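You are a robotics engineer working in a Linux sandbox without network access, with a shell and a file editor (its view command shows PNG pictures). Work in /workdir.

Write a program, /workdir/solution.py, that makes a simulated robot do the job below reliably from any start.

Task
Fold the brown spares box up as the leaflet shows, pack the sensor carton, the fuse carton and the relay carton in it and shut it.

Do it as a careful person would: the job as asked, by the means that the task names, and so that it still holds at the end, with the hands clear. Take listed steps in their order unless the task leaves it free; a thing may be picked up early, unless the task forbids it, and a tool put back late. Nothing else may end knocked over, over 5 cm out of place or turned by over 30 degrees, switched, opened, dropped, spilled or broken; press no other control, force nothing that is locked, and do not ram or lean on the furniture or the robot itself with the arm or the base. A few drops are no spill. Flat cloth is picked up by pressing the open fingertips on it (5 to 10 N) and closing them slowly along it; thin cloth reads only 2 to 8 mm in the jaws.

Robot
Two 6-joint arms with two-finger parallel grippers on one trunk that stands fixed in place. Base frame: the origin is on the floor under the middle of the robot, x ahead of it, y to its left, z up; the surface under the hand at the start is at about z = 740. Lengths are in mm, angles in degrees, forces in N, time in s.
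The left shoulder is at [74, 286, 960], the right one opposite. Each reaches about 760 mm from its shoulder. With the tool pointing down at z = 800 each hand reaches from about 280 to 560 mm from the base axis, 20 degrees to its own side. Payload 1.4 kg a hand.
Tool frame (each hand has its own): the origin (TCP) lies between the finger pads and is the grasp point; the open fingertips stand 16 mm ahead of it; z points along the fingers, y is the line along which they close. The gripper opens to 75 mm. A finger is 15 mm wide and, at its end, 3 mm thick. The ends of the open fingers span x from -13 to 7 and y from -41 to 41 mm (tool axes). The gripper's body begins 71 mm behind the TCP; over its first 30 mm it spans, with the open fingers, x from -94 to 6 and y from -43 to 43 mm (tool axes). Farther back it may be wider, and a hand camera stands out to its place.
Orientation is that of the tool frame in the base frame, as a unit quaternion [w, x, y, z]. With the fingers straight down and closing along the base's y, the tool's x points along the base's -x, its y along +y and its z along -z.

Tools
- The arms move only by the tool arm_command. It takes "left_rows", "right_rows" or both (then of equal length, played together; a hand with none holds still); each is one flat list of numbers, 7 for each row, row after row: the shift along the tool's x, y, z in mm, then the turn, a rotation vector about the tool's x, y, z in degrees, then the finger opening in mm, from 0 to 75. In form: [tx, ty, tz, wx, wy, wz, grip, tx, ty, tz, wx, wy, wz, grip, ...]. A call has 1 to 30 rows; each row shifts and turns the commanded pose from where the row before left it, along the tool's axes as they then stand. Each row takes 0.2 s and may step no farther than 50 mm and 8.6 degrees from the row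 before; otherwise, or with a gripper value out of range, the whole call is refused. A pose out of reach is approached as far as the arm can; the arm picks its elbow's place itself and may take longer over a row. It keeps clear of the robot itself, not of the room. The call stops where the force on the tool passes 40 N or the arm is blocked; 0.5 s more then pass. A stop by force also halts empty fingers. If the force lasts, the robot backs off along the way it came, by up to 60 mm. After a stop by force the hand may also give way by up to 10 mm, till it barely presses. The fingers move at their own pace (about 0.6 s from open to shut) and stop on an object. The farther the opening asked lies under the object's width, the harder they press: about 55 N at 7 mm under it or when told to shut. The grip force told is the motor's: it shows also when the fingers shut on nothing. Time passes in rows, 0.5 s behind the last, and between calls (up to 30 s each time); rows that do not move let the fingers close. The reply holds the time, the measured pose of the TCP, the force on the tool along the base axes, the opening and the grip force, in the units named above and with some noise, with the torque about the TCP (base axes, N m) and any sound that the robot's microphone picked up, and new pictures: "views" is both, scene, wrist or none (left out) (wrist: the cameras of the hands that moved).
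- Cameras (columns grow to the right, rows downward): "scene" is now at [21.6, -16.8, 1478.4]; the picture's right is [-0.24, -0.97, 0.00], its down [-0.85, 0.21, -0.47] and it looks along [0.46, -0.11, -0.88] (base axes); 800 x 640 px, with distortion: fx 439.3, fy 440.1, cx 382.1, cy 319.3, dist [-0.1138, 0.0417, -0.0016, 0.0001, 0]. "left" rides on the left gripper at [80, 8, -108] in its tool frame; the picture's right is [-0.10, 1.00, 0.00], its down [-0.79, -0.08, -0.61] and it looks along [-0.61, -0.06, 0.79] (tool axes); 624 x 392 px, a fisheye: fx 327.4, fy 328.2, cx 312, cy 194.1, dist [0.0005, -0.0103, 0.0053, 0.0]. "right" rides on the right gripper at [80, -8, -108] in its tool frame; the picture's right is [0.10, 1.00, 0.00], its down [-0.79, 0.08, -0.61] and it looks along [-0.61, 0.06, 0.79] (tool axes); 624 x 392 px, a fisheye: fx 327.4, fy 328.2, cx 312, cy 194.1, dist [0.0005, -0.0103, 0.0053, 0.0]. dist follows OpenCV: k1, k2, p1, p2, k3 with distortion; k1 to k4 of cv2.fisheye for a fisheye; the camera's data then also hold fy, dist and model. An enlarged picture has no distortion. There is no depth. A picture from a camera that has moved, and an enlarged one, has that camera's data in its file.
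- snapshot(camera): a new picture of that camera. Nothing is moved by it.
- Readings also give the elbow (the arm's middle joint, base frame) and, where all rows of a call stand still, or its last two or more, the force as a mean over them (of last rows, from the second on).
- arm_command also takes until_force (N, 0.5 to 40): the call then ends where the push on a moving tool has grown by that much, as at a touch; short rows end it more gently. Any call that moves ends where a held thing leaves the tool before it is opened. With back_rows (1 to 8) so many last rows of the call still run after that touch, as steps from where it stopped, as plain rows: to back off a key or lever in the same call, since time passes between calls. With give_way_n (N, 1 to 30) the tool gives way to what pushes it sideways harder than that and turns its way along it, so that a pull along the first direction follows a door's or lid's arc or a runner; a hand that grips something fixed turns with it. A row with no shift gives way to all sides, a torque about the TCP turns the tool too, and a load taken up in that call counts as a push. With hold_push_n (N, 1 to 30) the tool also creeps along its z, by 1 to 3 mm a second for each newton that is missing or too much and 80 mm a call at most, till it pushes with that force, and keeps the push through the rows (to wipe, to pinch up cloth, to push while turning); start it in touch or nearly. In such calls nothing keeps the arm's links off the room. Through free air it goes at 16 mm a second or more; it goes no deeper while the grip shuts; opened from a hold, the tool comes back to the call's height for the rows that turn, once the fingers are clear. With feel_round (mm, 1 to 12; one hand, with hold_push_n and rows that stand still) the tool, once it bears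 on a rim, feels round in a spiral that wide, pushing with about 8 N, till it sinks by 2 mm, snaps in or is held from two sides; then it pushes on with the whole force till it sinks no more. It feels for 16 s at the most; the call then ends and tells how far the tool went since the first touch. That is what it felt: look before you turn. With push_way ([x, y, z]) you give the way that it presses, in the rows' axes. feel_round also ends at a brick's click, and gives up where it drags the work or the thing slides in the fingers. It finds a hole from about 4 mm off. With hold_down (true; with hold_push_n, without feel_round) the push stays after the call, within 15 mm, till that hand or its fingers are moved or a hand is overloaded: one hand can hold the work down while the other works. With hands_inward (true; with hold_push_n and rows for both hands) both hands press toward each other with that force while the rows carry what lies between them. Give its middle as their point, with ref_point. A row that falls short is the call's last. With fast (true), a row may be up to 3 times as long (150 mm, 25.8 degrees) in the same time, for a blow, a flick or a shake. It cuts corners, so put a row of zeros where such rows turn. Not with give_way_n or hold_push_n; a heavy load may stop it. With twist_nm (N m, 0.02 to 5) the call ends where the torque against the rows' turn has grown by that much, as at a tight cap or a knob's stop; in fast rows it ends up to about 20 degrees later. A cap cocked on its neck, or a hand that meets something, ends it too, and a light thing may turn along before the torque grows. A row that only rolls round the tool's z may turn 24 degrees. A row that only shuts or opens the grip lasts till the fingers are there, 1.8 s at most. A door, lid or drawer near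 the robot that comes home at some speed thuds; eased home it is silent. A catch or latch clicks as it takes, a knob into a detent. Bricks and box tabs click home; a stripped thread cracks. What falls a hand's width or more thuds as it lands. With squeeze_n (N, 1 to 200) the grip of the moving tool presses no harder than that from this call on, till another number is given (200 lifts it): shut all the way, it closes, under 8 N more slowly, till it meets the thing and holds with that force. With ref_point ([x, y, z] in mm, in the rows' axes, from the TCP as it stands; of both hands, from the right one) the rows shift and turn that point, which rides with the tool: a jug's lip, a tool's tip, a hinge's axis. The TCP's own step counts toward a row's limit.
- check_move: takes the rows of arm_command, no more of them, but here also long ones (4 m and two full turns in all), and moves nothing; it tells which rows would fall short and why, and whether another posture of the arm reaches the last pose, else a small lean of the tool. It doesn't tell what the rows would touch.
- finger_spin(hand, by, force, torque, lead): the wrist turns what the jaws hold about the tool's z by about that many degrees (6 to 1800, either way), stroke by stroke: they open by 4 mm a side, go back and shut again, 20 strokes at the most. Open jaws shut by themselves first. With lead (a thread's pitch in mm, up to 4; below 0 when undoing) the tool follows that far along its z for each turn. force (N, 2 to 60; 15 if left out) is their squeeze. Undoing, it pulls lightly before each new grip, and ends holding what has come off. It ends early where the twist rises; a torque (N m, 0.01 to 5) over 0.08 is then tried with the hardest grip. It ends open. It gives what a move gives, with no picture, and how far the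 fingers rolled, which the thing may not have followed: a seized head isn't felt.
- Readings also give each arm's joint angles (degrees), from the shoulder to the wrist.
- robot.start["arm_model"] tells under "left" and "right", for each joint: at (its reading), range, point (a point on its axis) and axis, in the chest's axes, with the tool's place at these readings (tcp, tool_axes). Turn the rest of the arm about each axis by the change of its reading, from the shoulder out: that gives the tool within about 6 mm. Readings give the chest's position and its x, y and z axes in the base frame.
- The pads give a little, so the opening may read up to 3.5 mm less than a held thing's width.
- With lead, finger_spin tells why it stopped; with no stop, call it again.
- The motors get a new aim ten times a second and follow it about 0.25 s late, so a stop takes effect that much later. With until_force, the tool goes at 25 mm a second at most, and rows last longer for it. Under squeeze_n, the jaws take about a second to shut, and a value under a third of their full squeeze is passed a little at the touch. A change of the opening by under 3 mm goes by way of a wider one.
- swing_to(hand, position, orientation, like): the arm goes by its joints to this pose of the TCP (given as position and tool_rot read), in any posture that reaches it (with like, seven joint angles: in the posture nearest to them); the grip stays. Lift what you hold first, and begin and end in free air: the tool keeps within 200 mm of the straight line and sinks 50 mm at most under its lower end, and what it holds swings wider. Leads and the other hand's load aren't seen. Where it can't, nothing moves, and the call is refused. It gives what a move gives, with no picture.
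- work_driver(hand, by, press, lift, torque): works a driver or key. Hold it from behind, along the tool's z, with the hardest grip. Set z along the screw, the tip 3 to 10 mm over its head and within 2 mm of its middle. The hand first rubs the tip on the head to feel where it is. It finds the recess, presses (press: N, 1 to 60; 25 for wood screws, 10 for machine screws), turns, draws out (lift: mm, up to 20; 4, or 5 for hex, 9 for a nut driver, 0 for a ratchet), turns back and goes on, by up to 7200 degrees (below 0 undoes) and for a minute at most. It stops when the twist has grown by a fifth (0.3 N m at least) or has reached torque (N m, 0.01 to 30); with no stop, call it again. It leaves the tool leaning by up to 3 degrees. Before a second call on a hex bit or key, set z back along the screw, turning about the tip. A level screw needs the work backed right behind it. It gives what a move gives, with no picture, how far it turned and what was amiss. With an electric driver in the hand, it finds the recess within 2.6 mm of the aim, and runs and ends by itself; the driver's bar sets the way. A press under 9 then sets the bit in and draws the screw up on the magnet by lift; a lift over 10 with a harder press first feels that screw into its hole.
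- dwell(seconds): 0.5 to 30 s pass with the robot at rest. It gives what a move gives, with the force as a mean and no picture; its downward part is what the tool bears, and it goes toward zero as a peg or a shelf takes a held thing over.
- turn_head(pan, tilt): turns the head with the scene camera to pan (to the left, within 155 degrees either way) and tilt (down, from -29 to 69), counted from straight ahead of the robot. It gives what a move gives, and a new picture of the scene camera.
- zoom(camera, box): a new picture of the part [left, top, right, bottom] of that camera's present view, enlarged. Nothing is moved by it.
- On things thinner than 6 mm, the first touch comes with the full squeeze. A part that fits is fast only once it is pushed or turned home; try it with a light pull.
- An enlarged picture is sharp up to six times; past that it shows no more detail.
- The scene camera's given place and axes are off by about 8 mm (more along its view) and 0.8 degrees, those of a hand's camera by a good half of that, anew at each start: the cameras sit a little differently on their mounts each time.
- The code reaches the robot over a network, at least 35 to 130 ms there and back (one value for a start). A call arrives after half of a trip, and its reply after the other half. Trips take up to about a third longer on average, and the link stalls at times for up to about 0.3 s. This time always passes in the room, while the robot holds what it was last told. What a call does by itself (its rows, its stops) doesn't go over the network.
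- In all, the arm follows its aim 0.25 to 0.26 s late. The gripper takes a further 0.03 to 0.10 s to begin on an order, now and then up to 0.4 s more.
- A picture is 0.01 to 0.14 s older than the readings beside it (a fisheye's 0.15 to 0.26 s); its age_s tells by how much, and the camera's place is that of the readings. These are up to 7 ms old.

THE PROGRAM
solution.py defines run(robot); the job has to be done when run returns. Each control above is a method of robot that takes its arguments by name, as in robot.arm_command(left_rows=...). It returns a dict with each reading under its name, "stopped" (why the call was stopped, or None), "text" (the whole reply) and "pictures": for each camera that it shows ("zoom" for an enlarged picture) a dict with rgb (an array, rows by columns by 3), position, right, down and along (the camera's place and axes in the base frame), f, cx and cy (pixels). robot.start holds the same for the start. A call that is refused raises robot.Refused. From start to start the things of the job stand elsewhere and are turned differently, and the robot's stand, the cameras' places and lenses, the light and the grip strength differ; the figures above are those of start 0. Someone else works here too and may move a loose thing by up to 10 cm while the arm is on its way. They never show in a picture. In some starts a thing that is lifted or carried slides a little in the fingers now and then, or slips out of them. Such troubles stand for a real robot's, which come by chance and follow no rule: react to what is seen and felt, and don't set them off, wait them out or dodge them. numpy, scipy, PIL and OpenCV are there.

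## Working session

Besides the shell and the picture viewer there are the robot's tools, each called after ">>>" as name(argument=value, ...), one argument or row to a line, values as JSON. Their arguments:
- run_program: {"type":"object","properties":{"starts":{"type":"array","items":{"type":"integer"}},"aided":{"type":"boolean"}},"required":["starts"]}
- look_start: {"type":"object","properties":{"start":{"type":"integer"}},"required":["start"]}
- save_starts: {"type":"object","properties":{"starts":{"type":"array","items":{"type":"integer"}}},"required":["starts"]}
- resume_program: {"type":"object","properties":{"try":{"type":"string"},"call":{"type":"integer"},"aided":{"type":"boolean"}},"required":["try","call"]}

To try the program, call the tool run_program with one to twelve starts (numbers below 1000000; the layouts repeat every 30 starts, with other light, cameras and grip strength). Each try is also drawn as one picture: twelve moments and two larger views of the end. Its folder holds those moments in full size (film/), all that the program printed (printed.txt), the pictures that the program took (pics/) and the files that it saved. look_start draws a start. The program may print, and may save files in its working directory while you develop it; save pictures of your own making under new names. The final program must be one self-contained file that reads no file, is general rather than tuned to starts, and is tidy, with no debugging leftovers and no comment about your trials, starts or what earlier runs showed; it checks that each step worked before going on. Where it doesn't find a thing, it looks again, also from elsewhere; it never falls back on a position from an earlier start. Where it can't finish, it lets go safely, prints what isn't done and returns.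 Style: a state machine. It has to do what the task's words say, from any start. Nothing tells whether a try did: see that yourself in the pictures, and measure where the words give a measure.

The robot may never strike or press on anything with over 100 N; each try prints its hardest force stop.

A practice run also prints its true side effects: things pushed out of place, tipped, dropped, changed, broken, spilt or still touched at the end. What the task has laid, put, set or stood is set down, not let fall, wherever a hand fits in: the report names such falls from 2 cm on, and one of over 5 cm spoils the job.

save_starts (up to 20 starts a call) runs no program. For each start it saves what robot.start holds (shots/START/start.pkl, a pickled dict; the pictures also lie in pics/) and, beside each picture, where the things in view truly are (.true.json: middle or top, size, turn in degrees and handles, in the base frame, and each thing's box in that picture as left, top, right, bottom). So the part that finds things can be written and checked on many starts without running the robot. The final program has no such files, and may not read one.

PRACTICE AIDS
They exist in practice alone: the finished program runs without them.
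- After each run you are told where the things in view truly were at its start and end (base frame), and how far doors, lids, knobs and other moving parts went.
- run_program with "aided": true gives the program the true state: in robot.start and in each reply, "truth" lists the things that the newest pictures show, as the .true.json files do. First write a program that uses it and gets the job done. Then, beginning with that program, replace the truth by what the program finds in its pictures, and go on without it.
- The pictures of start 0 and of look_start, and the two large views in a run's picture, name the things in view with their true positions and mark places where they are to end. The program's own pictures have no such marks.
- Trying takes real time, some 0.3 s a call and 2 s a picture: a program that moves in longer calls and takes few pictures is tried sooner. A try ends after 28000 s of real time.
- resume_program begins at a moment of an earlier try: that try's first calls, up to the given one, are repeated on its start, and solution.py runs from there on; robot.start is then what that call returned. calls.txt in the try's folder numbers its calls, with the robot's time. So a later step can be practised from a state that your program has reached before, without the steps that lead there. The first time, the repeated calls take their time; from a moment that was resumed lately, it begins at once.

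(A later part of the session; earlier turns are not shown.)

```bash
cd /workdir && cat e7.py
```

```text
def look(b,tag='look'):
    b.go(left=[STILL],right=[STILL],tag=None,views='both'); b.truth(b.last); b.frame()
def cs(a): return np.cos(np.radians(a)),np.sin(np.radians(a))
def need(ok,why):
    if not ok and 'Fake' not in str(type(ROBOT[0])): raise RuntimeError(why)
ROBOT=[None]
def drag(b):
    for k in range(6):
        look(b); c,R0=b.Bc,b.BR; b.Bc,b.BR=np.array([400,0,740.]),rot('z',-90)
        turn=-rotvec(b.BR.T@R0)[2]; C0=b.inb(c+R0@[0,45,3]); C1=np.array([0,45,3.])
        if abs(turn)<4 and np.linalg.norm(C1-C0)<12: break
        turn/=np.ceil(abs(turn)/70+1e-6); n=int(max(np.linalg.norm(C1-C0)/12,abs(turn)/5))+2
        P={HAND[s]:[C0+(C1-C0)*u+s*88*head(turn*(u-.5)) for u in np.linspace(0,1,n+1)] for s in (1,-1)}; R={HAND[s]:ori(90,15,90+40*s) for s in (1,-1)}
        b.go(**{h:[(P[h][0]+[0,0,z],R[h],0) for z in (70,15,0)]+[(P[h][0],R[h],0,[0,0,-10])] for h in P},tag=None)
        off={h:b.inb(b.tip(h))-P[h][0] for h in P}
        b.go(**{h:[(q,R[h],0,5*(q-p)/(np.linalg.norm(q-p)+.2)-[0,0,10]) for p,q in zip(P[h],P[h][1:])] for h in P},tag=None)
        for _ in range(3):
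            e={h:(P[h][-1]+off[h]-b.inb(b.tip(h)))*[1,1,0] for h in P}; print('   e',*e.values())
            if max(map(np.linalg.norm,e.values()))<4: break
            b.go(**{h:[(None,None,None,b.BR.T@b.F[h]+.4*e[h]),STILL] for h in P},tag=None)
        b.go(**{HAND[s]:[(None,None,None,[0,0,-10]),(None,None,None,[0,0,0]),(P[HAND[s]][-1]+[0,0,30],None,0),([150*s,30,70],None,0)] for s in (1,-1)},tag=None)
    b.frame()
def crease1(b,s=-1):
  for g,lean,N in ((70,6,15),(0,12,17),(70,8,13),(0,16,17)):
    H=ori(90,30,0); X=139.8; Y=35; P=[-120,Y,3]; R=rot('y',lean)@rot('x',2)@ori(90); h=HAND[s]
    def A(P,F=None): return at(P,R,g,(0,-g/2,0),F)
    def w(a,N=N,r=237):
        c,n=cs(a); T=min(a*.2,2); return A([r*c-101.5,Y,r*n],[-N*c-T*n,0,-N*n+T*c])
    go(b,s,[A([X+10,Y,z]) for z in (40,15,8,3,0)]+[A([X+9,Y,0],[0,0,-6]),A([X+4,Y,0],[-2,0,-6]),A([X,Y,0],[-3,0,-6]),A([X-3,Y,0],[-8,0,-6]),A([X-4,Y,0],[-12,0,-6]),A([X-4,Y,0],[-N,0,-6])],[([-120,Y,40],H,0),([-120,Y,15],H,0),(P,H,0),(P,H,0,[0,0,-26]),(P,H,0,[5,0,-26])],tag=None)
    go(b,s,[A([X-4,Y,0],[-N,0,-f]) for f in (5,4,3,2,1,0)]+[w(a) for a in [*span(0,3,.5),*span(3,17,.8)]],tag='a17',views='wrist')
    if b.box['tilt']>5: go(b,s,[w(a) for a in span(17,40,1)],tag='a40',views='wrist')
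    ok=b.box['tilt']>5
    if ok: go(b,s,[w(a) for a in span(40,4,2)]+[w(3,6),w(3,0,250)],[STILL]*19+[(P,H,0),([-120,Y,30],H,0)],tag=None)
    go(b,s,A([X,Y,50]),[([-120,Y,20],H,0),([-150,Y,50],H,0)],tag=None); look(b)
    if ok: break
def crease2(b,s=1):
    H=ori(90,30,0); Y=35; R=ori(90,35,180); P=[-120,Y,3]
    go(b,s,[([152,Y,30],R,0),([152,Y,10],R,0),([152,Y,0],R,0),([152,Y,0],R,0,[0,0,-4])],[([-120,Y,30],H,0),([-120,Y,12],H,0),(P,H,0),(P,H,0,[0,0,-20])],tag=None)
    def w(a,r):
        c,n=cs(a); return ([r*c-101.5,Y,r*n],R,0)
    go(b,s,[([x,Y,0],R,0,[0,0,-4]) for x in span(152,124,5)]+[w(a,226) for a in [0,*span(0,6,1),*span(6,40,2.5)]],tag='up',views='wrist')
    go(b,s,[w(40,226)]*4+[w(a,226) for a in span(40,3,4)]+[([150,Y,8],R,0),([155,Y,40],R,0)],[STILL]*14+[(P,H,0),([-130,Y,40],H,0)],tag=None); look(b); need(b.ang.get('LS',0)>4,'LS')
def press(P,R,f,top=60):
    P=np.array(P,float); return [(P+[0,0,z],R,0) for z in (top,14,8,3,0)]+[(P,R,0,[0,0,-4]),(P,R,0,[0,0,-f])]
def unpress(P,R,top=60):
    P=np.array(P,float); return [(P,R,0),(P+[0,0,top],R,0)]
def side(b,s):
    Y=10; R=ori(90,33,180); R0=ori(90,50,180); H=ori(90,28,0); P=[-15,10,3]
    def w(a,r,N,T):
        c,n=cs(a); return ([101.5+r*c+3*n,Y,max(0,1.5+r*n-3*c)],ori(90,np.interp(a,[20,100],[50,33]),180),0,[-N*c-T*n,0,-N*n+T*c])
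    go(b,s,press([152,Y,0],R0,3,40),press(P,H,25,50),tag=None)
    go(b,s,[([x,Y,0],R0,0,[0,0,-3]) for x in span(152,132,4)]+[([132,Y,0],R0,0,[-f,0,-2]) for f in (1,2,3,4,5)]+[w(a,29,np.interp(a,[20,70],[5,0]),np.interp(a,[4,25],[0,6])) for a in span(0,70,4)],tag='70',views='wrist')
    go(b,s,[w(a,29,0,np.interp(a,[90,160],[7,20])) for a in span(70,160,6)],tag='150',views='wrist')
    b.r.dwell(seconds=5); go(b,s,[STILL],tag='held',views='wrist')
    go(b,s,[w(a,29,0,np.interp(a,[90,160],[0,11])) for a in span(160,70,14)]+[([130,Y,70],R,0)],tag='rel',views='wrist')
    go(b,s,None,unpress(P,H,70),tag=None); look(b); need(b.ang.get(NM[s]+'S',0)>60,'side')
def side_r(b): side(b,1)
def side_l(b): side(b,-1)
def ears(b,s,which=((1,85,150),(-1,225,150)),a0=-60):
    H=ori(90,28,0); P=[-35,20,3]
    go(b,s,([135,90,70],ori(85,14,135),0),press(P,H,22,70),tag=None)
    for e,face,top in which:
        R=ori(face,14 if e>0 else 4,135); lead=(5,0,0) if e>0 else (-4,0,0)
        def w(a,z=None):
            c,n=cs(a); r=np.interp(a,[0,150],[38,31]); z=z or np.interp(a,[40,150],[10,25])
            return at([105-r*n+5*c,e*(68.2+r*c+5*n),z],R,0,lead)
        go(b,s,[w(a0,65),w(a0,30),w(a0)]+[w(a) for a in span(a0,top,9)]+[STILL]*8,tag='top',views='wrist')
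        go(b,s,[w(a) for a in span(top,60,18)]+[w(60,65)],tag=None)
    go(b,s,([130,-20,90],ori(120),0),[(P,H,0),([-40,20,70],H,0),([-130,20,80],H,0)],tag=None); look(b)
def move(T,w):
    t,R,*r=w; return (T[:3,:3]@t+T[:3,3],T[:3,:3]@R,*r)
def crease_wall(b,e,top,s=1):
    R=ori(90,8+16*e); Q=np.array([101.5,9-9*e,18.]); H=rot('x',2+6*e)@ori(0,36); P=[-15,(94-3*e)*e,3]
    go(b,s,[(Q+[0,0,60],R,40),(Q+[0,0,25],R,40),(Q,R,40),STILL,(Q,R,20),(Q,R,0),STILL],press(P,H,24,70),tag='grip',views='wrist')
    def w(a): return move(about(np.array([0,71.5*e,1.5]),[-e,0,0],a),(Q,R,0,[0,0,-min(a/4,5)*(e>0)]))
    go(b,s,[w(a) for a in span(0,top,3)]+[STILL]*5,tag='tilt',views='both')
    go(b,s,None,unpress(P,H,20)+[([-70,110*e,40],H,0),([-140,120*e,90],ori(50,20,0),0)],tag=None)
    go(b,s,[w(a) for a in span(top,0,4)],tag=None); b.Bc,b.BR=np.array([380-22*e,0,740.]),rot('z',-90)
    go(b,s,[(Q,R,0),STILL,(Q,R,30),STILL,(Q+[0,0,60],R,30)],tag=None); look(b)
def crease_f(b): crease_wall(b,-1,60)
def square(b):
    R=ori(90,25,180); w=[([128,-25,75],R,0),([125,-25,28],R,0)]+[([x,-25,28],R,0) for x in span(125,100,5)]+[([100,-25,28],R,0,[-f,0,0]) for f in (1,2,3,4,4,4,4,4,4,4,4,4)]+[([125,-25,28],R,0),([125,-25,80],R,0)]
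    go(b,1,w,mir(-1,w),tag=None); look(b)
def roll(b,s=1):
    H=ori(90,28,10); P=[-35,12,3]; R=rot('y',18)@ori(180,2,90); X=35
    def A(y,z,g,F=(0,0)): return at([X,y,z],R,g,(0,-g/2,0),[0,*F])
    def up(a,F=3):
        c,n=cs(a); r=np.interp(a,[25,90],[82,65]); d=np.interp(a,[25,90],[14,2]); return A(-71.5-r*c-d*n,1.5+r*n-d*c,0,(F,0))
    go(b,s,[A(-160,80,0),A(-160,16,0)],press(P,H,28,70),tag=None)
    def path(*K):
        K=np.array(K,float); return [A(y,z,g,(fy,fz)) for p,q in zip(K,K[1:]) for y,z,g,fy,fz in np.linspace(p,q,int(np.abs(q-p).max()/3.5)+2)[1:]]
    go(b,s,path((-160,16,0,0,0),(-140,18,0,0,0),(-128,28,0,2,0),(-112,43,0,3,0),(-95,56,0,3,0),(-73,65,0,3,0)),tag='up',views='wrist')
    go(b,s,path((-73,67,0,3,0),(-63,68,12,8,-1),(-54,66,24,9,-4),(-45,60,36,7,-8),(-40,52,48,3,-11),(-39,44,48,0,-12)),tag='90',views='wrist')
    go(b,s,path((-39,44,48,0,-12),(-41,36,48,-2,-12),(-46,28,48,-4,-13)),tag='120',views='wrist')
    go(b,s,path((-46,28,48,-4,-13),(-50,21,40,-5,-14),(-54,15,26,-5,-14)),tag='150',views='wrist')
    go(b,s,path((-54,15,26,-5,-14),(-63,14,10,0,-6))+[([X,-68,14],R,0,[0,0,-6])]*4,tag='shut',views='wrist')
    go(b,s,None,unpress(P,H,70)+[([-150,20,90],H,0)],tag=None)
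    b.Bc,b.BR=np.array([345,0,740.]),rot('z',-90)
    go(b,s,[([X,-68,14],R,0)]+[([X,-68,14],R,36)]*3+[([X,-68,70],R,36),([140,0,90],ori(120,20),0)],tag=None); look(b); need(b.ang.get('IW',0)>75,'roll')
def seat(b):
    R=ori(90,10,180); P=[0,-69,41]
    go(b,1,press(P,R,25,50)+[STILL]*3,tag='seat',views='wrist')
    go(b,1,unpress(P,R,50)+[([140,0,90],ori(120,20),0)],tag=None); look(b)
def crease_b(b): crease_wall(b,1,38)
def tuck(b,s,Y,PX,pitch,k=1):
    H=rot('x',pitch/2)@ori(90,44,0); P=np.array([PX,Y-8,3.])
    def R(l): return rot('x',np.interp(l,[-25,30],[pitch,5]))@ori(90,l,180)
    def path(*K):
        K=np.array(K,float); return [([x,Y,z],R(l),0,[fx*k,0,fz*k]) for p,q in zip(K,K[1:]) for x,z,l,fx,fz in np.linspace(p,q,int(np.abs((q-p)*[1,1,.5,3,2]).max()/3)+2)[1:]]
    go(b,s,[([150,Y,70],R(52),0),([150,Y,20],R(52),0)]+[([x,Y,9],R(52),0) for x in span(150,112,8)]+[([111,Y,z],R(52),0) for z in (6,3,0)]+[([111,Y,0],R(52),0,[-2,0,-3])],[(P+[0,0,90],H,0),(P+[0,0,60],H,0)],tag=None)
    go(b,s,None,[(P+[0,0,z-3],H,0,[0,0,-f]) for z,f in ((45,0),(36,0),(28,0),(22,2),(16,5),(10,8),(6,11),(3,14),(3,18),(3,22),(3,28))],tag=None)
    go(b,s,path((111,0,52,-2,-3),(113,7,52,-5,4),(111,15,50,-8,5),(106,17,42,-10,3)),[(P,H,0,[u*(k-1)*12,0,-28]) for u in span(0,1,.08)],tag='60',views='wrist')
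    go(b,s,path((106,17,42,-10,3),(100,9,12,-11,0))+[STILL]*4,tag='90',views='wrist')
    def J(z,g,l=-3,F=(0,0)): return at([48,Y,z],R(l),g,(0,g/2,0),[F[0],0,F[1]])
    go(b,s,[([104,Y,10],R(12),0,[-5,0,0]),([135,Y,15],R(12),0),([140,Y,90],R(12),0)],tag=None)
    go(b,s,None,[(P+[0,0,z],H,0) for z in (0,12,27,90)]+[([-130,Y-30,100],H,0)],tag=None)
    if k>1: return look(b)
    go(b,s,[J(85,75),J(50,75)]+[J(z,75) for z in (40,30,22,16,11,7,3)]+[J(3,75,F=(0,-4)),J(3,75,F=(0,-28))],tag='strad',views='wrist')
    def K(g): return J(3,g,np.interp(g,[26,34,42,52,68,75],[-7,-18,-23,-21,-5,-3]),(np.interp(g,[28,40,55,72],[-2,-7,-7,-2]),-28))
    go(b,s,[K(g) for g in span(75,47,3.2)],tag='close',views='wrist')
    go(b,s,[K(g) for g in span(47,26,3.2)],tag='flat',views='wrist')
    b.r.dwell(seconds=3); go(b,s,[STILL],tag='held',views='wrist')
    go(b,s,[J(3,28,-10,(0,-14)),J(3,40,-17,(0,-8)),J(3,60,-15),J(5,75,-12),J(20,75,-12),J(35,75,-12),J(80,75,-12),([130,Y,110],R(20),0)],tag=None); look(b)
def wing_r(b): tuck(b,1,188,10,24); need(b.ang.get('RLW',0)>75,'wing')
def wing_l(b): tuck(b,-1,188,10,24); need(b.ang.get('LLW',0)>75,'wing')
def turn(b):
    R=rot('x',8)@ori(90); Q=np.array([-101.5,10,18.])
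    b.go(left=[(Q+[0,0,80],R,40),(Q+[0,0,25],R,40),(Q,R,40),STILL,(Q,R,20),(Q,R,0),STILL],right=([260,50,130],ori(90,30,180),0),tag=None); b.Bc,b.BR=np.array([390,110,740.]),rot('z',-182)
    b.go(left=[(Q+[0,0,3],R,0),(Q,R,0),STILL,(Q,R,30),STILL,(Q+[0,0,70],R,30),([0,-30,110],ori(180,30,90),0)],tag=None); look(b)
def sideways(b,y=0): b.keep=(b.Bc,b.BR); b.Bc=b.B(0,y,0); b.BR=b.BR@rot('z',90)
def flap(b): sideways(b,242.7-97); tuck(b,1,-15,62,5,1.3); need(b.ang.get('LF',0)>40,'flap')
def lidpt(a,s,d=0,bw=None):
    bw=min(a,90) if bw is None else bw
    p=panel('L',{'BW':bw,'L':a-bw})@[0,109.8+s,1.5-d,1]; return np.array([p[1],0,p[2]])
def lift(b):
    sideways(b); H=ori(90,27,0); P=[-12,-20,3]
    def w(a): return (lidpt(a,np.interp(a,[20,70],[120,105]),3),ori(90,np.interp(a,[30,120],[62,20]),180),0,[0,0,0] if a<14 else [-2.5*cs(a)[1],0,2.5*cs(a)[0]])
    R=w(0)[1]
    go(b,1,[([290,0,90],R,0),([285,0,22],R,0),([260,0,18],R,0),w(7)],press(P,H,24,80),tag='under',views='wrist')
    go(b,1,[w(a) for a in span(7,90,3)],tag='90',views='both')
    go(b,1,[w(a) for a in span(90,108,3)]+[STILL]*15,tag='up',views='both')
    go(b,1,[w(a)[:3] for a in span(108,50,8)]+[([240,0,150],None,0)],tag=None); go(b,1,None,unpress(P,H,60)+[([-120,0,100],H,0)],tag=None); look(b)
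def shove(b):
    sideways(b); R=ori(90); Q=np.array([-68,0,16.])
    b.go(left=[(Q+[0,0,70],R,40),(Q+[0,0,30],R,40),(Q,R,40),STILL,(Q,R,20),(Q,R,6),STILL],right=([340,0,200],ori(135,20,180),0),tag=None); b.Bc,b.BR=np.array([390,-20,740.]),rot('z',-90)
    b.keep=(b.Bc,b.BR@rot('z',-90)); b.go(left=[(Q+[0,0,2],R,6),STILL,(Q,R,36),STILL,(Q+[0,0,50],R,36),([-130,0,110],ori(90,30,0),0)],tag=None); look(b)
def shut(b):
    sideways(b); H=ori(90,35,0); P=[-80,0,0]; bw,l=b.ang.get('BW',46),b.ang.get('L',10)
    def w(a,off=0):
        k=np.interp(a,[bw+l,115],[bw,90]); lean=np.interp(a,[70,115,140,156],[-8,2,18,44]); c,n=cs(min(48+lean,180-a))
        t=lidpt(a,133,2,k)+np.interp(a,[130,156],[45,68])*np.array([c,0,-n])+[4,0,off]; f=np.interp(a,[bw+l,120],[0,4])
        return (t,ori(np.interp(a,[140,156],[180,100]),lean,180),0,[-f*n,0,-f*c])
    go(b,1,[w(bw+l,30),w(bw+l,10)],[([-100,0,70],H,0)]+press(P,H,12,30),tag='hook')
    go(b,1,[w(a) for a in span(bw+l,156,3)],tag='156',views='both')
def guide(b):
    b.frame(); sideways(b); K=ori(90,18,180); Q=np.array([80,-12,0.])
    def G(a,lf,F=(0,0),up=0,wide=0,r=21):
        c,n=cs(lf); i=lidpt(a,100,2); o=lidpt(a,133+r*c+1.5*n,1.5*c-r*n); d=i-o; g=np.linalg.norm(d)+wide
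        return at(i+[0,0,up],ori(90,np.degrees(np.arctan2(d[2],d[0])),0),g,(0,-g/2,0),[F[0],0,F[1]])
    go(b,1,None,[([-82,0,2],None,0),([-125,0,40],None,0),([-115,0,115],ori(90,15,0),0),G(160,50,up=40,wide=12),G(160,50,up=15,wide=12),G(160,50,(0,-1),up=7,wide=12),G(160,50,(0,-3),wide=12)],tag='over',views='both')
    go(b,1,[([45,0,85],None,0),([105,-12,70],K,0),(Q+[18,0,20],K,0),(Q+[12,0,6],K,0),(Q+[6,0,5],K,0),(Q+[0,0,4],K,0),(Q,K,0),(Q,K,0,[0,0,-20])],[STILL],tag='back',views='both')
    go(b,1,[STILL]*3+[(Q,K,0,[-14*u,0,-20]) for u in span(0,1,.07)],[G(160,50,(0,-3),wide=w) for w in (8,4,0)]+[G(160+3*u,50+55*u,(16*u,-3-2*u)) for u in span(0,1,.07)],tag='push',views='both')
    go(b,1,[STILL],[G(a,105,(16,-5)) for a in span(163,172,1)],tag='in',views='both')
    go(b,1,[(Q,K,0,[-14*u,0,-20]) for u in span(1,0,.2)],[G(172,105,(16*u,-5),wide=8*(1-u)) for u in span(1,0,.2)],tag='free',views='both')
    def Dn(a,F,up=0): return at(lidpt(a,104,2)+[0,0,up],ori(90,-8,0),40,(0,-20,0),[0,0,-F])
    go(b,1,[STILL],[Dn(174,6),Dn(177,10),Dn(180,14),Dn(180,20),STILL,STILL],tag='down',views='both'); print(b.last.get('heard'))
    go(b,1,[(Q,K,0),(Q+[8,0,4],K,0),(Q+[40,0,60],K,0)],[STILL],tag='off',views='both')
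    go(b,1,None,[Dn(180,0),Dn(180,0,10),Dn(180,0,30),Dn(180,0,60),([-110,0,120],ori(90,20,0),0)],tag=None); look(b); b.r.dwell(seconds=20); look(b)
def again(b): ears(b,1,((1,85,156),),30); ears(b,-1,((1,85,156),),30)
def ears_r(b): ears(b,1)
def ears_l(b): ears(b,-1)
def run(robot): ROBOT[0]=robot; stages(robot,[drag,crease1,crease2,side_r,side_l,ears_r,ears_l,crease_f,square,roll,seat,again,crease_b,wing_r,wing_l,turn,flap,lift,shove,shut,guide])
```

```bash
cd /workdir && cat lib2.py
```

```text
def mirror(pts): return [(-x,y) for x,y in pts[::-1]]
def sym(pts): return pts+mirror(pts)
PANELS={'F':(None,(0,0),0,sym([(101.5,-71.5),(101.5,71.5)])),
 'FW':('F',(0,-71.5),270,sym([(102.5,-109.7),(102.5,-71.5)])),
 'WT':('FW',(0,-109.7),270,sym([(98.5,-116.4),(98.5,-109.7)])),
 'IW':('WT',(0,-116.4),270,sym([(96,-152.5),(98.5,-116.4)])),
 'BW':('F',(0,71.5),90,sym([(101,71.5),(101,109.8)])),
 'L':('BW',(0,109.8),90,sym([(97,109.8),(97,242.7)])),
 'LF':('L',(0,242.7),90,sym([(91.5,242.7),(80,273)]))}
for _n,_s in (('R',1),('L',-1)):
    _m=(lambda p:p) if _s>0 else mirror
    PANELS[_n+'S']=('F',(101.5*_s,0),90-90*_s,_m([(101.5,-68.2),(139.8,-68.2),(139.8,68.2),(101.5,68.2)]))
    PANELS[_n+'FE']=(_n+'S',(0,-68.2),270,_m([(104.5,-116.5),(128.5,-116.5),(138.5,-96.5),(138.5,-68.2),(104.5,-68.2)]))
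    PANELS[_n+'BE']=(_n+'S',(0,68.2),90,_m([(104.5,68.2),(138.5,68.2),(138.5,94),(128.5,114),(104.5,114)]))
    PANELS[_n+'LW']=('L',(97*_s,0),90-90*_s,_m([(97,116),(108,120),(119,132),(127,148),(127,224),(97,236)]))
def head(a): return np.array([np.cos(np.radians(a)),np.sin(np.radians(a)),0])
def about(p,axis,a):
    T=np.eye(4); T[:3,:3]=Rot.from_rotvec(np.array(axis,float)*a,degrees=True).as_matrix(); T[:3,3]=p-T[:3,:3]@p; return T
def shift(*p):
    T=np.eye(4); T[:3,3]=p; return T
def panel(n,ang):
    par,piv,out,_=PANELS[n]
    return np.eye(4) if par is None else panel(par,ang)@about(np.array([*piv,1.5]),head(out-90),ang.get(n,0))
def pinch(T,x,y,heading,up,g=0,F=None,back=0):
    """tips at (x,y) of a panel, tool z along heading in its plane, tool y along up*normal"""
    z=head(heading); yy=np.array([0,0,up*1.]); R=T[:3,:3]@np.stack([np.cross(yy,z),yy,z],1)
    t=(T@[x,y,1.5,1])[:3]-back*R[:,2]
    return (t,R,g) if F is None else (t,R,g,F)
def span(a,b,d): return np.linspace(a,b,int(np.ceil(abs(b-a)/d))+1)[1:]
HAND={1:'right',-1:'left'}; NM={1:'R',-1:'L'}
def mir(s,w):
    """a way point of the right hand, mirrored for the left when s<0"""
    if isinstance(w,list): return [mir(s,x) for x in w]
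    if s>0: return w
    M=np.diag([-1.,1,1]); t,R,g,*F=w
    return (None if t is None else M@t,None if R is None else M@R@np.diag([1.,-1,1]),g,*[M@f for f in F])
def go(b,s,a=None,o=None,**kw):
    return b.go(**{HAND[k*s]:mir(s,w) for k,w in ((1,a),(-1,o)) if w is not None},**kw)
def stages(robot,L):
    b=Bot(robot); i0=0; stop=open('/workdir/stop.txt').read().split()
    if robot.start.get('t',1)>0:
        f=open('/workdir/resume.txt').read().strip(); b.__dict__.update(pickle.load(open(f,'rb'))); i0=[s.__name__ for s in L].index(f.split('ck_')[1][:-4])+1
    for st in L[i0:]:
        print('==',st.__name__)
        try: st(b)
        except RuntimeError as e: print('FAILED',e); return
        b.go(left=[STILL],tag=None)
        pickle.dump({k:v for k,v in b.__dict__.items() if k not in('r','last','log')},open(f'ck_{st.__name__}.pkl','wb')); open('ck.txt','a').write(f"{st.__name__} {b.last['t']}\n")
        if st.__name__ in stop: break
```

```bash
cd /workdir && cat lib1.py; cat dry.py; cat tv.py; cat v0.py; ls
```

```text
import numpy as np, json, pickle, time, cv2
from scipy.spatial.transform import Rotation as Rot
np.set_printoptions(precision=1,suppress=True,linewidth=200)
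def quat(R):
    x,y,z,w=Rot.from_matrix(R).as_quat(); return [w,x,y,z]
def mat(q): return Rot.from_quat([q[1],q[2],q[3],q[0]]).as_matrix()
def rot(ax,a): return Rot.from_euler(ax,a,degrees=True).as_matrix()
def rotvec(R): return Rot.from_matrix(R).as_rotvec(degrees=True)
D=np.diag([-1.,1,-1])
def down(yaw=0): return rot('z',yaw)@D
SH={'left':np.array([60.,300,960]),'right':np.array([60.,-300,960])}
def fk(h,q):
    """q: base yaw (about +z), three pitches, wrist swing, roll; degrees"""
    R=rot('z',q[0]); p=SH[h]+R@[20,0,0]
    R=R@rot('y',q[1]); p=p+R@[0,0,264]
    R=R@rot('y',q[2]-90); p=p+R@[245,0,60]
    R=R@rot('y',q[3]); p=p+R@[74,0,0]
    R=R@rot('z',q[4])@rot('x',q[5])@rot('y',90)
    return p+R@[44,0,166.3],R
def ik(h,p,R):
    w=p-R@[44,0,166.3]-SH[h]
    q0=np.degrees(np.arctan2(w[1],w[0]))
    pitch,q4,q5=Rot.from_matrix(rot('z',-q0)@R@rot('y',-90)).as_euler('YZX',degrees=True)
    if pitch<-90: pitch+=360
    r=np.hypot(w[0],w[1])-20-74*np.cos(np.radians(pitch)); z=w[2]+74*np.sin(np.radians(pitch))
    a,b,d=264,np.hypot(245,60),np.hypot(r,z)
    q1=np.degrees(np.arctan2(r,z)-np.arccos(np.clip((a*a+d*d-b*b)/(2*a*d),-1,1)))
    q2=180+np.degrees(np.arctan2(60,245)-np.arccos(np.clip((a*a+b*b-d*d)/(2*a*b),-1,1)))
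    return np.array([q0,q1,q2,pitch+90-q1-q2,q4,q5])
BAND={'left':np.array([.45,1.0,.85,.9,.85,.85]),'right':np.array([.33,1.0,.85,.9,.85,.85])}
BIAS={'left':np.array([-.08,.14,.15,.08,.1,0]),'right':np.array([.05,.3,-.12,.33,0,0])}
KP=np.array([85,85,90,25,22,10])
LO=np.array([-148,-88,2,-88,-88,-118]);HI=np.array([148,118,175,88,88,118])
def jac(h,q,ahead=0):
    p,R=fk(h,q); J=np.zeros((6,6))
    for j in range(6):
        p1,R1=fk(h,q+np.eye(6)[j]*.01); J[:3,j]=(p1-p+ahead*(R1-R)[:,2])/1000/np.radians(.01); J[3:,j]=rotvec(R1@R.T)/.01
    return J
class Bot:
    def __init__(s,robot):
        s.r=robot; s.last=robot.start; s.p={}; s.R={}; s.g={}; s.cp={}; s.cR={}; s.dir={}; s.log=[]; s.F={}; s.n=0
        for h in SH: s.sync(h); s.g[h]=s.last[h+'_grip_width'] if s.last[h+'_gripper_force']<5 else 0
        s.cam=robot.start['pictures'].get('scene'); s.Bc=np.array([0,0,0.]); s.BR=np.eye(3); s.ang={}
        if s.last.get('truth'): s.truth(s.last); s.frame()
    def sync(s,h):
        s.cp[h]=s.p[h]=s.pos(h); s.cR[h]=s.R[h]=s.rot(h); s.dir[h]=np.zeros(6); s.F[h]=np.zeros(3)
    def pos(s,h): return np.array(s.last[h+'_position'])
    def rot(s,h): return mat(s.last[h+'_tool_rot'])
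    def tip(s,h): return s.pos(h)+16*s.rot(h)[:,2]
    def ctip(s,h): return s.p[h]+16*s.R[h][:,2]
    def inb(s,p): return s.BR.T@(p-s.Bc)
    def go(s,left=None,right=None,step=25,turn=6,tag='',free=True,**kw):
        """way points (tip,R,grip) for each hand, box frame"""
        W={h:w for h,w in (('left',left),('right',right)) if w is not None}
        W={h:([w] if isinstance(w,tuple) else w) for h,w in W.items()}
        rows={h:[] for h in W}
        qp={h:ik(h,s.p[h],s.R[h]) for h in W}
        for i in range(max(len(w) for w in W.values())):
            n=1; T={}
            for h,w in W.items():
                t,R,g,*F=w[min(i,len(w)-1)]; F=s.BR@F[0] if F else (s.F[h] if t is None else np.zeros(3))
                R=s.R[h] if R is None else s.BR@R; g=s.g[h] if g is None else g
                t=s.ctip(h) if t is None else s.B(*t)
                rv=rotvec(s.R[h].T@R)
                n=max(n,int(np.ceil(np.linalg.norm(t-s.ctip(h))/step)),int(np.ceil(np.linalg.norm(rv)/turn)))
                T[h]=(s.ctip(h),t,s.R[h].copy(),rv,s.g[h],g,s.F[h],F); n=max(n,int(np.ceil(np.linalg.norm(F-s.F[h])/8)))
            for k in range(1,n+1):
                C={}
                for h,(t0,t,R0,rv,g0,g,F0,F) in T.items():
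                    R=R0@Rot.from_rotvec(rv*k/n,degrees=True).as_matrix(); p=t0+(t-t0)*k/n-16*R[:,2]
                    q=ik(h,p,R); dq=q-qp[h]; qp[h]=q
                    if (q<LO).any() or (q>HI).any(): k%4==1 and print('   LIMIT',h,q)
                    s.dir[h]=np.clip(s.dir[h]+dq/.12,-1,1)
                    s.F[h]=F0+(F-F0)*k/n; e=np.degrees(jac(h,q,16)[:3].T@s.F[h]/KP) if s.F[h].any() else 0
                    C[h]=fk(h,q+e+BAND[h]*s.dir[h]-BIAS[h]); s.p[h]=p; s.R[h]=R; s.g[h]=g0+(g-g0)*k/n
                m=max(max(int(np.linalg.norm(C[h][0]-s.cp[h])/49.5),int(np.linalg.norm(rotvec(s.cR[h].T@C[h][1]))/8.5)) for h in C)+1
                for h,(p,R) in C.items():
                    rv=rotvec(s.cR[h].T@R)/m; d=(p-s.cp[h])/m
                    for _ in range(m):
                        rows[h].append([*(s.cR[h].T@d),*rv,min(75,max(0,s.g[h]))]); s.cp[h]=s.cp[h]+d; s.cR[h]=s.cR[h]@Rot.from_rotvec(rv,degrees=True).as_matrix()
        N=len(next(iter(rows.values())))
        for a in range(0,N,30):
            k=dict(kw)
            if a+30<N: k.pop('views',None)
            s.last=s.r.arm_command(**{h+'_rows':[float(x) for r in rows[h][a:a+30] for x in r] for h in rows},**k); s.n+=1
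            s.extra()
            if s.last['stopped']:
                for h in rows: s.sync(h)
                s.show('stop',rows); raise RuntimeError('stop')
        s.log.append({h:(ik(h,s.cp[h],s.cR[h]),ik(h,s.pos(h),s.rot(h)),s.dir[h].copy(),tag,s.last[h+'_force']+s.last[h+'_torque']) for h in rows})
        s.show(tag,rows)
        return s.last
    def extra(s):
        for l in s.last['text'].split('\n'):
            if not l.startswith(('t:','left_','right_','chest','head','stops so','left joints','right joints')): print('   !',l[:300])
    def show(s,tag,hs=('left','right')):
        if tag is None: return
        for h in hs:
            print(f"{s.n} {tag:6s} t{s.last['t']} {h[0]} tip",s.inb(s.tip(h)),'err',s.BR.T@(s.tip(h)-s.ctip(h)),'F',s.BR.T@np.array(s.last[h+'_force']),'g',s.last[h+'_grip_width'])
        if s.last.get('truth') and s.last.get('pictures'): s.truth(s.last)
    def truth(s,r):
        o=[]
        for t in r['truth']:
            n=t['name'].replace('brown spares box','').strip()
            if n=='': s.box=t; o.append(f"box {t['centre']} {t['yaw']} tilt {t['tilt']}")
            elif 'now' in t: k=''.join(w[0] for w in n.split()).upper(); s.ang[k]=t['now']; o+=[k+f"={t['now']:.0f}"]*(abs(t['now']-s.__dict__.setdefault('said',{}).get(k,0))>1.5); s.said[k]=t['now'] if abs(t['now']-s.said.get(k,0))>1.5 else s.said.get(k,0)
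        o=' '.join(sorted(o)).replace('.0','')
        if o!=getattr(s,'lo',''): print('      ',o)
        s.lo=o
    def frame(s):
        s.Bc=np.array([*s.box['centre'][:2],740.]); s.BR=rot('z',s.box['yaw'])
    def B(s,x,y,z): return s.Bc+s.BR@np.array([x,y,z],float)
    def zoom(s,P=(0,0,0),half=90):
        c=s.cam; d=s.B(*P)-c['position']; x=d@c['right']/(d@c['along']); y=d@c['down']/(d@c['along']); r2=x*x+y*y; k=1+c['dist'][0]*r2+c['dist'][1]*r2*r2
        u=c['cx']+c['f']*x*k; v=c['cy']+c['fy']*y*k
        r=s.r.zoom(camera='scene',box=[int(max(0,u-half*1.25)),int(max(0,v-half)),int(min(800,u+half*1.25)),int(min(640,v+half))]); s.n+=1
        if r.get('truth'): s.truth(r)
        return r
def ori(face,lean=0,toward=None):
    """box frame; face: heading of the tool's -x (90 = away from robot); the tip leans by lean toward heading 'toward'"""
    toward=face if toward is None else toward
    return rot('z',toward)@rot('y',-lean)@rot('z',face-toward)@D
STILL=(None,None,None)
def at(P,R,g,loc,F=None):
    """way point that puts the tool point loc (from the middle of the tips) at P"""
    t=np.array(P,float)-R@np.array(loc,float)
    return (t,R,g) if F is None else (t,R,g,F)
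def tilt(face,ax,ay):
    """tip leans by ay toward +y, then by ax toward +x, all before the turn from face 180"""
    return rot('z',face-180)@rot('y',-ax)@rot('x',ay)@ori(180)
def project(c,P):
    d=np.asarray(P,float)-c['position']; X,Y,Z=d@c['right'],d@c['down'],d@c['along']
    m=c.get('model'); k=c.get('dist')
    if m=='fisheye':
        r=np.hypot(X,Y)+1e-9; t=np.arctan2(r,Z); t2=t*t; s=t*(1+t2*(k[0]+t2*(k[1]+t2*(k[2]+t2*k[3]))))/r; x,y=X*s,Y*s
    else:
        x,y=X/Z,Y/Z
        if m:
            r2=x*x+y*y; s=1+r2*(k[0]+r2*(k[1]+r2*k[4])); x,y=x*s+2*k[2]*x*y+k[3]*(r2+2*x*x),y*s+k[2]*(r2+2*y*y)+2*k[3]*x*y
    return np.stack([c['cx']+c['f']*x,c['cy']+c.get('fy',c['f'])*y],-1)
def tipzoom(b,h,y,half=32):
    s=1 if h=='left' else -1
    c=dict(position=np.array([80,8*s,-108]),right=np.array([-.1*s,1,0]),down=np.array([-.79,-.08*s,-.61]),along=np.array([-.61,-.06*s,.79]),f=327,cx=312,cy=194,model='fisheye',dist=[0,0,0,0])
    u,v=project(c,[5,y,14]); r=b.r.zoom(camera=h,box=[int(u-half*1.6),int(v-half),int(u+half*1.6),int(v+half)]); b.n+=1
    if r.get('truth'): b.truth(r)
import sys,pickle,numpy as np
from scipy.spatial import cKDTree
src=open('solution.py').read(); G={}; exec(src,G)
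Rot=G['Rot']
def cloud(g):
    P=[]
    for z in np.arange(0,88,6):
        x0=np.interp(z,[0,40,54,62,88],[-4,-40,-60,-92,-92]); t=np.interp(z,[0,27,65,88],[1.7,7,23,23])
        for x in np.linspace(x0,7,8):
            for s in(1,-1): P+=[(x,s*g/2,-z),(x,s*(g/2+t),-z)]
    for x in np.linspace(-94,6,10):
        for y in np.linspace(-43,43,9): P+=[(x,y,-88),(x,y,-104)]
    for a in np.arange(0,6.3,.4):
        for z in np.arange(104,215,10): r=29 if z<155 else 38; P+=[(-44+r*np.cos(a),r*np.sin(a),-z)]
    P+=[(80+x,y,-126+z) for x in(-14,14) for y in(-16,16) for z in(-14,14)]+[(x,0,-125) for x in range(-10,70,10)]
    return np.array(P)+[0,0,16]
_u=np.random.default_rng(0).normal(size=(60,3)); _u/=np.linalg.norm(_u,axis=1)[:,None]
def links(h,p,R):
    q=G['ik'](h,p,R); rot=G['rot']; A=rot('z',q[0]); e=G['SH'][h]+A@[20,0,0]; A=A@rot('y',q[1]); e=e+A@[0,0,264]; A=A@rot('y',q[2]-90); w=e+A@[245,0,60]; A=A@rot('y',q[3]); k=w+A@[74,0,0]
    return np.vstack([c+r*_u for c,r in ((k,42),(k+A@[0,0,40],42),(w,50),((w+k)/2,45),(w*.8+e*.2,42),(w*.6+e*.4,42))])
class Fake:
    class Refused(Exception): pass
    def __init__(s,n,pose):
        s.start=pickle.load(open(f'shots/{n}/start.pkl','rb')); s.start['truth']=[dict(name='brown spares box',centre=[*pose[:2],741],yaw=pose[2],tilt=0)]
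        s.st=dict(s.start); s.st['stopped']=None; s.st['text']='t:'
    def arm_command(s,left_rows=None,right_rows=None,**k):
        rows={h:np.reshape(r,(-1,7)) for h,r in(('left',left_rows),('right',right_rows)) if r}; dm=1e9; zm=1e9; xm=1e9
        for i in range(len(next(iter(rows.values())))):
            C={}
            for h in('left','right'):
                p=np.array(s.st[h+'_position']); R=G['mat'](s.st[h+'_tool_rot'])
                if h in rows:
                    r=rows[h][i]; p=p+R@r[:3]; R=R@Rot.from_rotvec(r[3:6],degrees=True).as_matrix(); s.st[h+'_position']=list(p); x,y,z,w=Rot.from_matrix(R).as_quat(); s.st[h+'_tool_rot']=[w,x,y,z]; s.st[h+'_grip_width']=round(r[6],1)
                c=cloud(s.st[h+'_grip_width']); C[h]=c@R.T+p; zm=min(zm,C[h][c[:,2]<-30,2].min()-740); lo=C[h][C[h][:,2]<930]; xm=min(xm,lo[:,0].min() if len(lo) else 1e9)
                C[h]=np.vstack([C[h],links(h,p,R)])
            dm=min(dm,cKDTree(C['left']).query(C['right'])[0].min()); s.st['t']=round(s.st['t']+.2,1)
        s.st['t']=round(s.st['t']+.6,1)
        if dm<25 or zm<8 or xm<180: print(f'   ## t{s.st["t"]} hands {dm:.0f} table {zm:.0f} xmin {xm:.0f}')
        return dict(s.st)
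    def dwell(s,seconds): s.st['t']+=seconds; return dict(s.st)
    def __getattr__(s,n): return lambda **k:dict(s.st)
import os; a=sys.argv[1:]; f=Fake(9,[float(x) for x in a] or [382,-9,-100]); os.chdir('/tmp')
G['Bot'].show=lambda s,tag,hs=0: tag and print('  ',tag,s.last['t'],end=';')
_fr=G['Bot'].frame
def fr(s):
    if not s.Bc.any(): _fr(s)
    if 'keep' in s.__dict__: s.Bc,s.BR=s.__dict__.pop('keep')
G['Bot'].frame=fr
G['KP']=G['KP']*1000
G['run'](f); print()
import pickle,json,time,sys
for f in('p1','p2','p3'): exec(open(f+'.py').read())
np.set_printoptions(precision=1,suppress=True,linewidth=200)
ims=[]
for s in range(30):
    S=pickle.load(open(f'shots/{s}/start.pkl','rb')); T={t['name']:t for c in('scene','left','right') for t in json.load(open(f'shots/{s}/pics/000_{c}.true.json'))['things']}
    t0=time.time(); p=S['pictures']['scene']; v=View(p,camera_frame(p)); b=v.search_box(Box.flat()); t=T['brown spares box']; tp=np.array([*t['centre'][:2],t['yaw']+90])
    Bi=np.linalg.inv(b.frame); r=v.align(lambda x:Bi@v.camera@twist(x),HEAD_SPREAD,(5,3))
    if r: v.camera=v.camera@twist(r[0])
    o=[]
    for side in SIDES:
        a=Arm(side,S); calibrate_mount(a,[S['pictures'][a.name]]); m=calibrate_arm(a,b,[S]); q=a.joints_for(np.array([400,-100*side,760.]),pointing(0,10)); o.append((np.array([400,-100*side,760.])-a.forward(q)[0][:3,3]).round() if m else None)
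    seen,top=v.table_top(); c=[]
    for n in CARTONS:
        x=v.find_carton(n,top); t=T.get(n+' carton'); c.append(None if x is None else np.r_[x[:2]-t['centre'][:2]-(b.place-tp)[:2],wrap(x[2]-90-t['yaw'],180)].round())
    print(s,wrap(b.place-tp).round(),round(v.agreement(b),2),r is not None,*o,'|',*c,round(time.time()-t0,1))
    im=np.uint8(v.plan(v.rgb)); cv2.drawContours(im,cv2.findContours(np.uint8(top),1,1)[0],-1,(255,0,0)); cv2.drawContours(im,cv2.findContours(np.uint8(seen),1,1)[0],-1,(255,255,0)); cv2.drawContours(im,cv2.findContours(v.shadow(b.solids()),1,1)[0],-1,(0,255,0)); ims.append(im[::-1,::-1])
cv2.imwrite('pics/a.png',np.vstack([np.hstack(ims[i:i+5]) for i in range(0,30,5)])[:,:,::-1])
import json,numpy as np,cv2,glob
exec(open('lib1.py').read()); exec(open('lib2.py').read())
def load(f):
    c=json.load(open(f[:-4]+'.json')); c={k:(np.array(v) if isinstance(v,list) else v) for k,v in c.items()}; c['rgb']=cv2.imread(f)[:,:,::-1].copy(); return c
if __name__=='__main__':
    out=[]
    for f,(x,y,a) in (('runs/068_start39/pics/044_zoom.png',(397,2,-93)),('runs/067_start24/pics/'+sorted(glob.glob('runs/067_start24/pics/*zoom.png'))[0].split('/')[-1],(410,5,-89))):
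        c=load(f); k=3
        X,Y=np.meshgrid(np.arange(-160,160,1/k),np.arange(295,-175,-1/k)); P=np.stack([X,Y,X*0+3],-1)@rot('z',a).T+[x,y,740]
        uv=project(c,P).astype(np.float32); im=cv2.remap(c['rgb'],uv[...,0],uv[...,1],cv2.INTER_CUBIC)
        for n,p in PANELS.items(): q=np.array(p[3]); cv2.polylines(im,[np.int32(np.c_[q[:,0]+160,295-q[:,1]]*k)],True,(255,0,0))
        out.append(im)
    cv2.imwrite('pics/a.png',np.hstack(out)[:,:,::-1])
cam.py
ck.sh
d.sh
dry.py
e1.py
e10.py
e2.py
e3.py
e4.py
e5.py
e6.py
e7.py
e7_066.py
e8.py
e9.py
geo.py
kin.py
kin2.py
lib0.py
lib1.py
lib2.py
m.sh
mont.py
p1.py
p2.py
p3.py
pics
rect.py
resume.txt
runs
shots
solution.py
start0
stop.txt
summ.py
t.py
tv.py
v0.py
v1.py
v2.py
v3.py
v4.py
v5.py
v6.py
```

```bash
cd /workdir && cat mont.py; ls runs/068_start39/pics/*zoom.png; python mont.py a 4 480 runs/068_start39/pics/*zoom.png; head -c 1500 runs/068_start39/truth.jsonl; cat runs/068_start39/pics/044_zoom.json
```

```text
import sys,glob
from PIL import Image,ImageDraw
# mont.py out cols width files...
out,cols,w=sys.argv[1],int(sys.argv[2]),int(sys.argv[3]); fs=sys.argv[4:]
ims=[Image.open(f).convert('RGB') for f in fs]; ims=[i.resize((w,int(i.height*w/i.width)),Image.LANCZOS) for i in ims]
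rows=[ims[i:i+cols] for i in range(0,len(ims),cols)]; H=[max(i.height for i in r) for r in rows]
M=Image.new('RGB',(w*cols,sum(H))); d=ImageDraw.Draw(M)
for k,i in enumerate(ims):
    x,y=w*(k%cols),sum(H[:k//cols]); M.paste(i,(x,y)); d.text((x+3,y+3),fs[k].replace('runs/','').replace('/pics','')[:-4],fill=(255,255,0))
M.save('pics/'+out+'.png')
runs/068_start39/pics/004_zoom.png
runs/068_start39/pics/014_zoom.png
runs/068_start39/pics/024_zoom.png
runs/068_start39/pics/034_zoom.png
runs/068_start39/pics/044_zoom.png
runs/068_start39/pics/056_zoom.png
runs/068_start39/pics/065_zoom.png
runs/068_start39/pics/079_zoom.png
runs/068_start39/pics/092_zoom.png
runs/068_start39/pics/106_zoom.png
runs/068_start39/pics/119_zoom.png
runs/068_start39/pics/128_zoom.png
runs/068_start39/pics/133_zoom.png
runs/068_start39/pics/146_zoom.png
runs/068_start39/pics/152_zoom.png
runs/068_start39/pics/160_zoom.png
runs/068_start39/pics/167_zoom.png
runs/068_start39/pics/175_zoom.png
{"t": 4.8, "truth": [{"name": "brown spares box", "centre": [382.0, -9.0, 741.0], "size": [203.0, 143.0, 3.0], "yaw": -100.0, "tilt": 0, "foot_top_z": [740.0, 743.0]}, {"name": "sensor carton", "centre": [440.0, 360.0, 752.0], "size": [45.0, 85.0, 24.0], "yaw": -113.0, "tilt": 0, "foot_top_z": [740.0, 764.0]}, {"name": "brown spares box inside", "top": [383.0, -9.0, 743.0], "size": [176.0, 106.0], "yaw": -100.0}, {"name": "fuse carton", "centre": [457.0, -315.0, 750.0], "size": [40.0, 70.0, 20.0], "yaw": -175.0, "tilt": 0, "foot_top_z": [740.0, 760.0]}, {"name": "relay carton", "centre": [311.0, -227.0, 753.0], "size": [42.0, 60.0, 26.0], "yaw": 16.0, "tilt": 0, "foot_top_z": [740.0, 766.0]}, {"name": "brown spares box right back ear", "centre": [449.0, -143.0, 741.0], "handles": [[466.0, -141.0, 741.0]], "moves":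 "turns", "axis": [-0.17, -0.98, 0.0], "pivot": [428.0, -140.0, 741.0], "now": 0.0, "shut_open": [90.0, 0.0]}, {"name": "brown spares box right lid wing", "centre": [538.0, -149.0, 741.0], "handles": [[545.0, -158.0, 741.0]], "moves": "turns", "axis": [-0.98, 0.17, 0.0], "pivot": [539.0, -135.0, 741.0], "now": 0.0, "shut_open": [90.0, 0.0]}, {"name": "brown spares box right side", "centre": [361.0, -127.0, 741.0], "moves": "turns", "axis": [-0.98, 0.17, 0.0], "pivot": [364.0, -109.0, 741.0], "now": 0.0, "shut_open": [90.0, 0.0]}, {"name": "brown spares box left side", "centre": [403.0, 110.0, 741.0], "moves": "turns", "axis": [0.98, -0.17, 0.0], "pivot": [399.0, 91.0{"position": [24.6, -0.1, 1479.2], "right": [-0.0006, -1.0, 0.0], "down": [-0.8749, 0.0006, -0.4842], "along": [0.4842, -0.0003, -0.8749], "f": 956.1, "cx": 401.5, "cy": 333.3, "age_s": 0.033}
```

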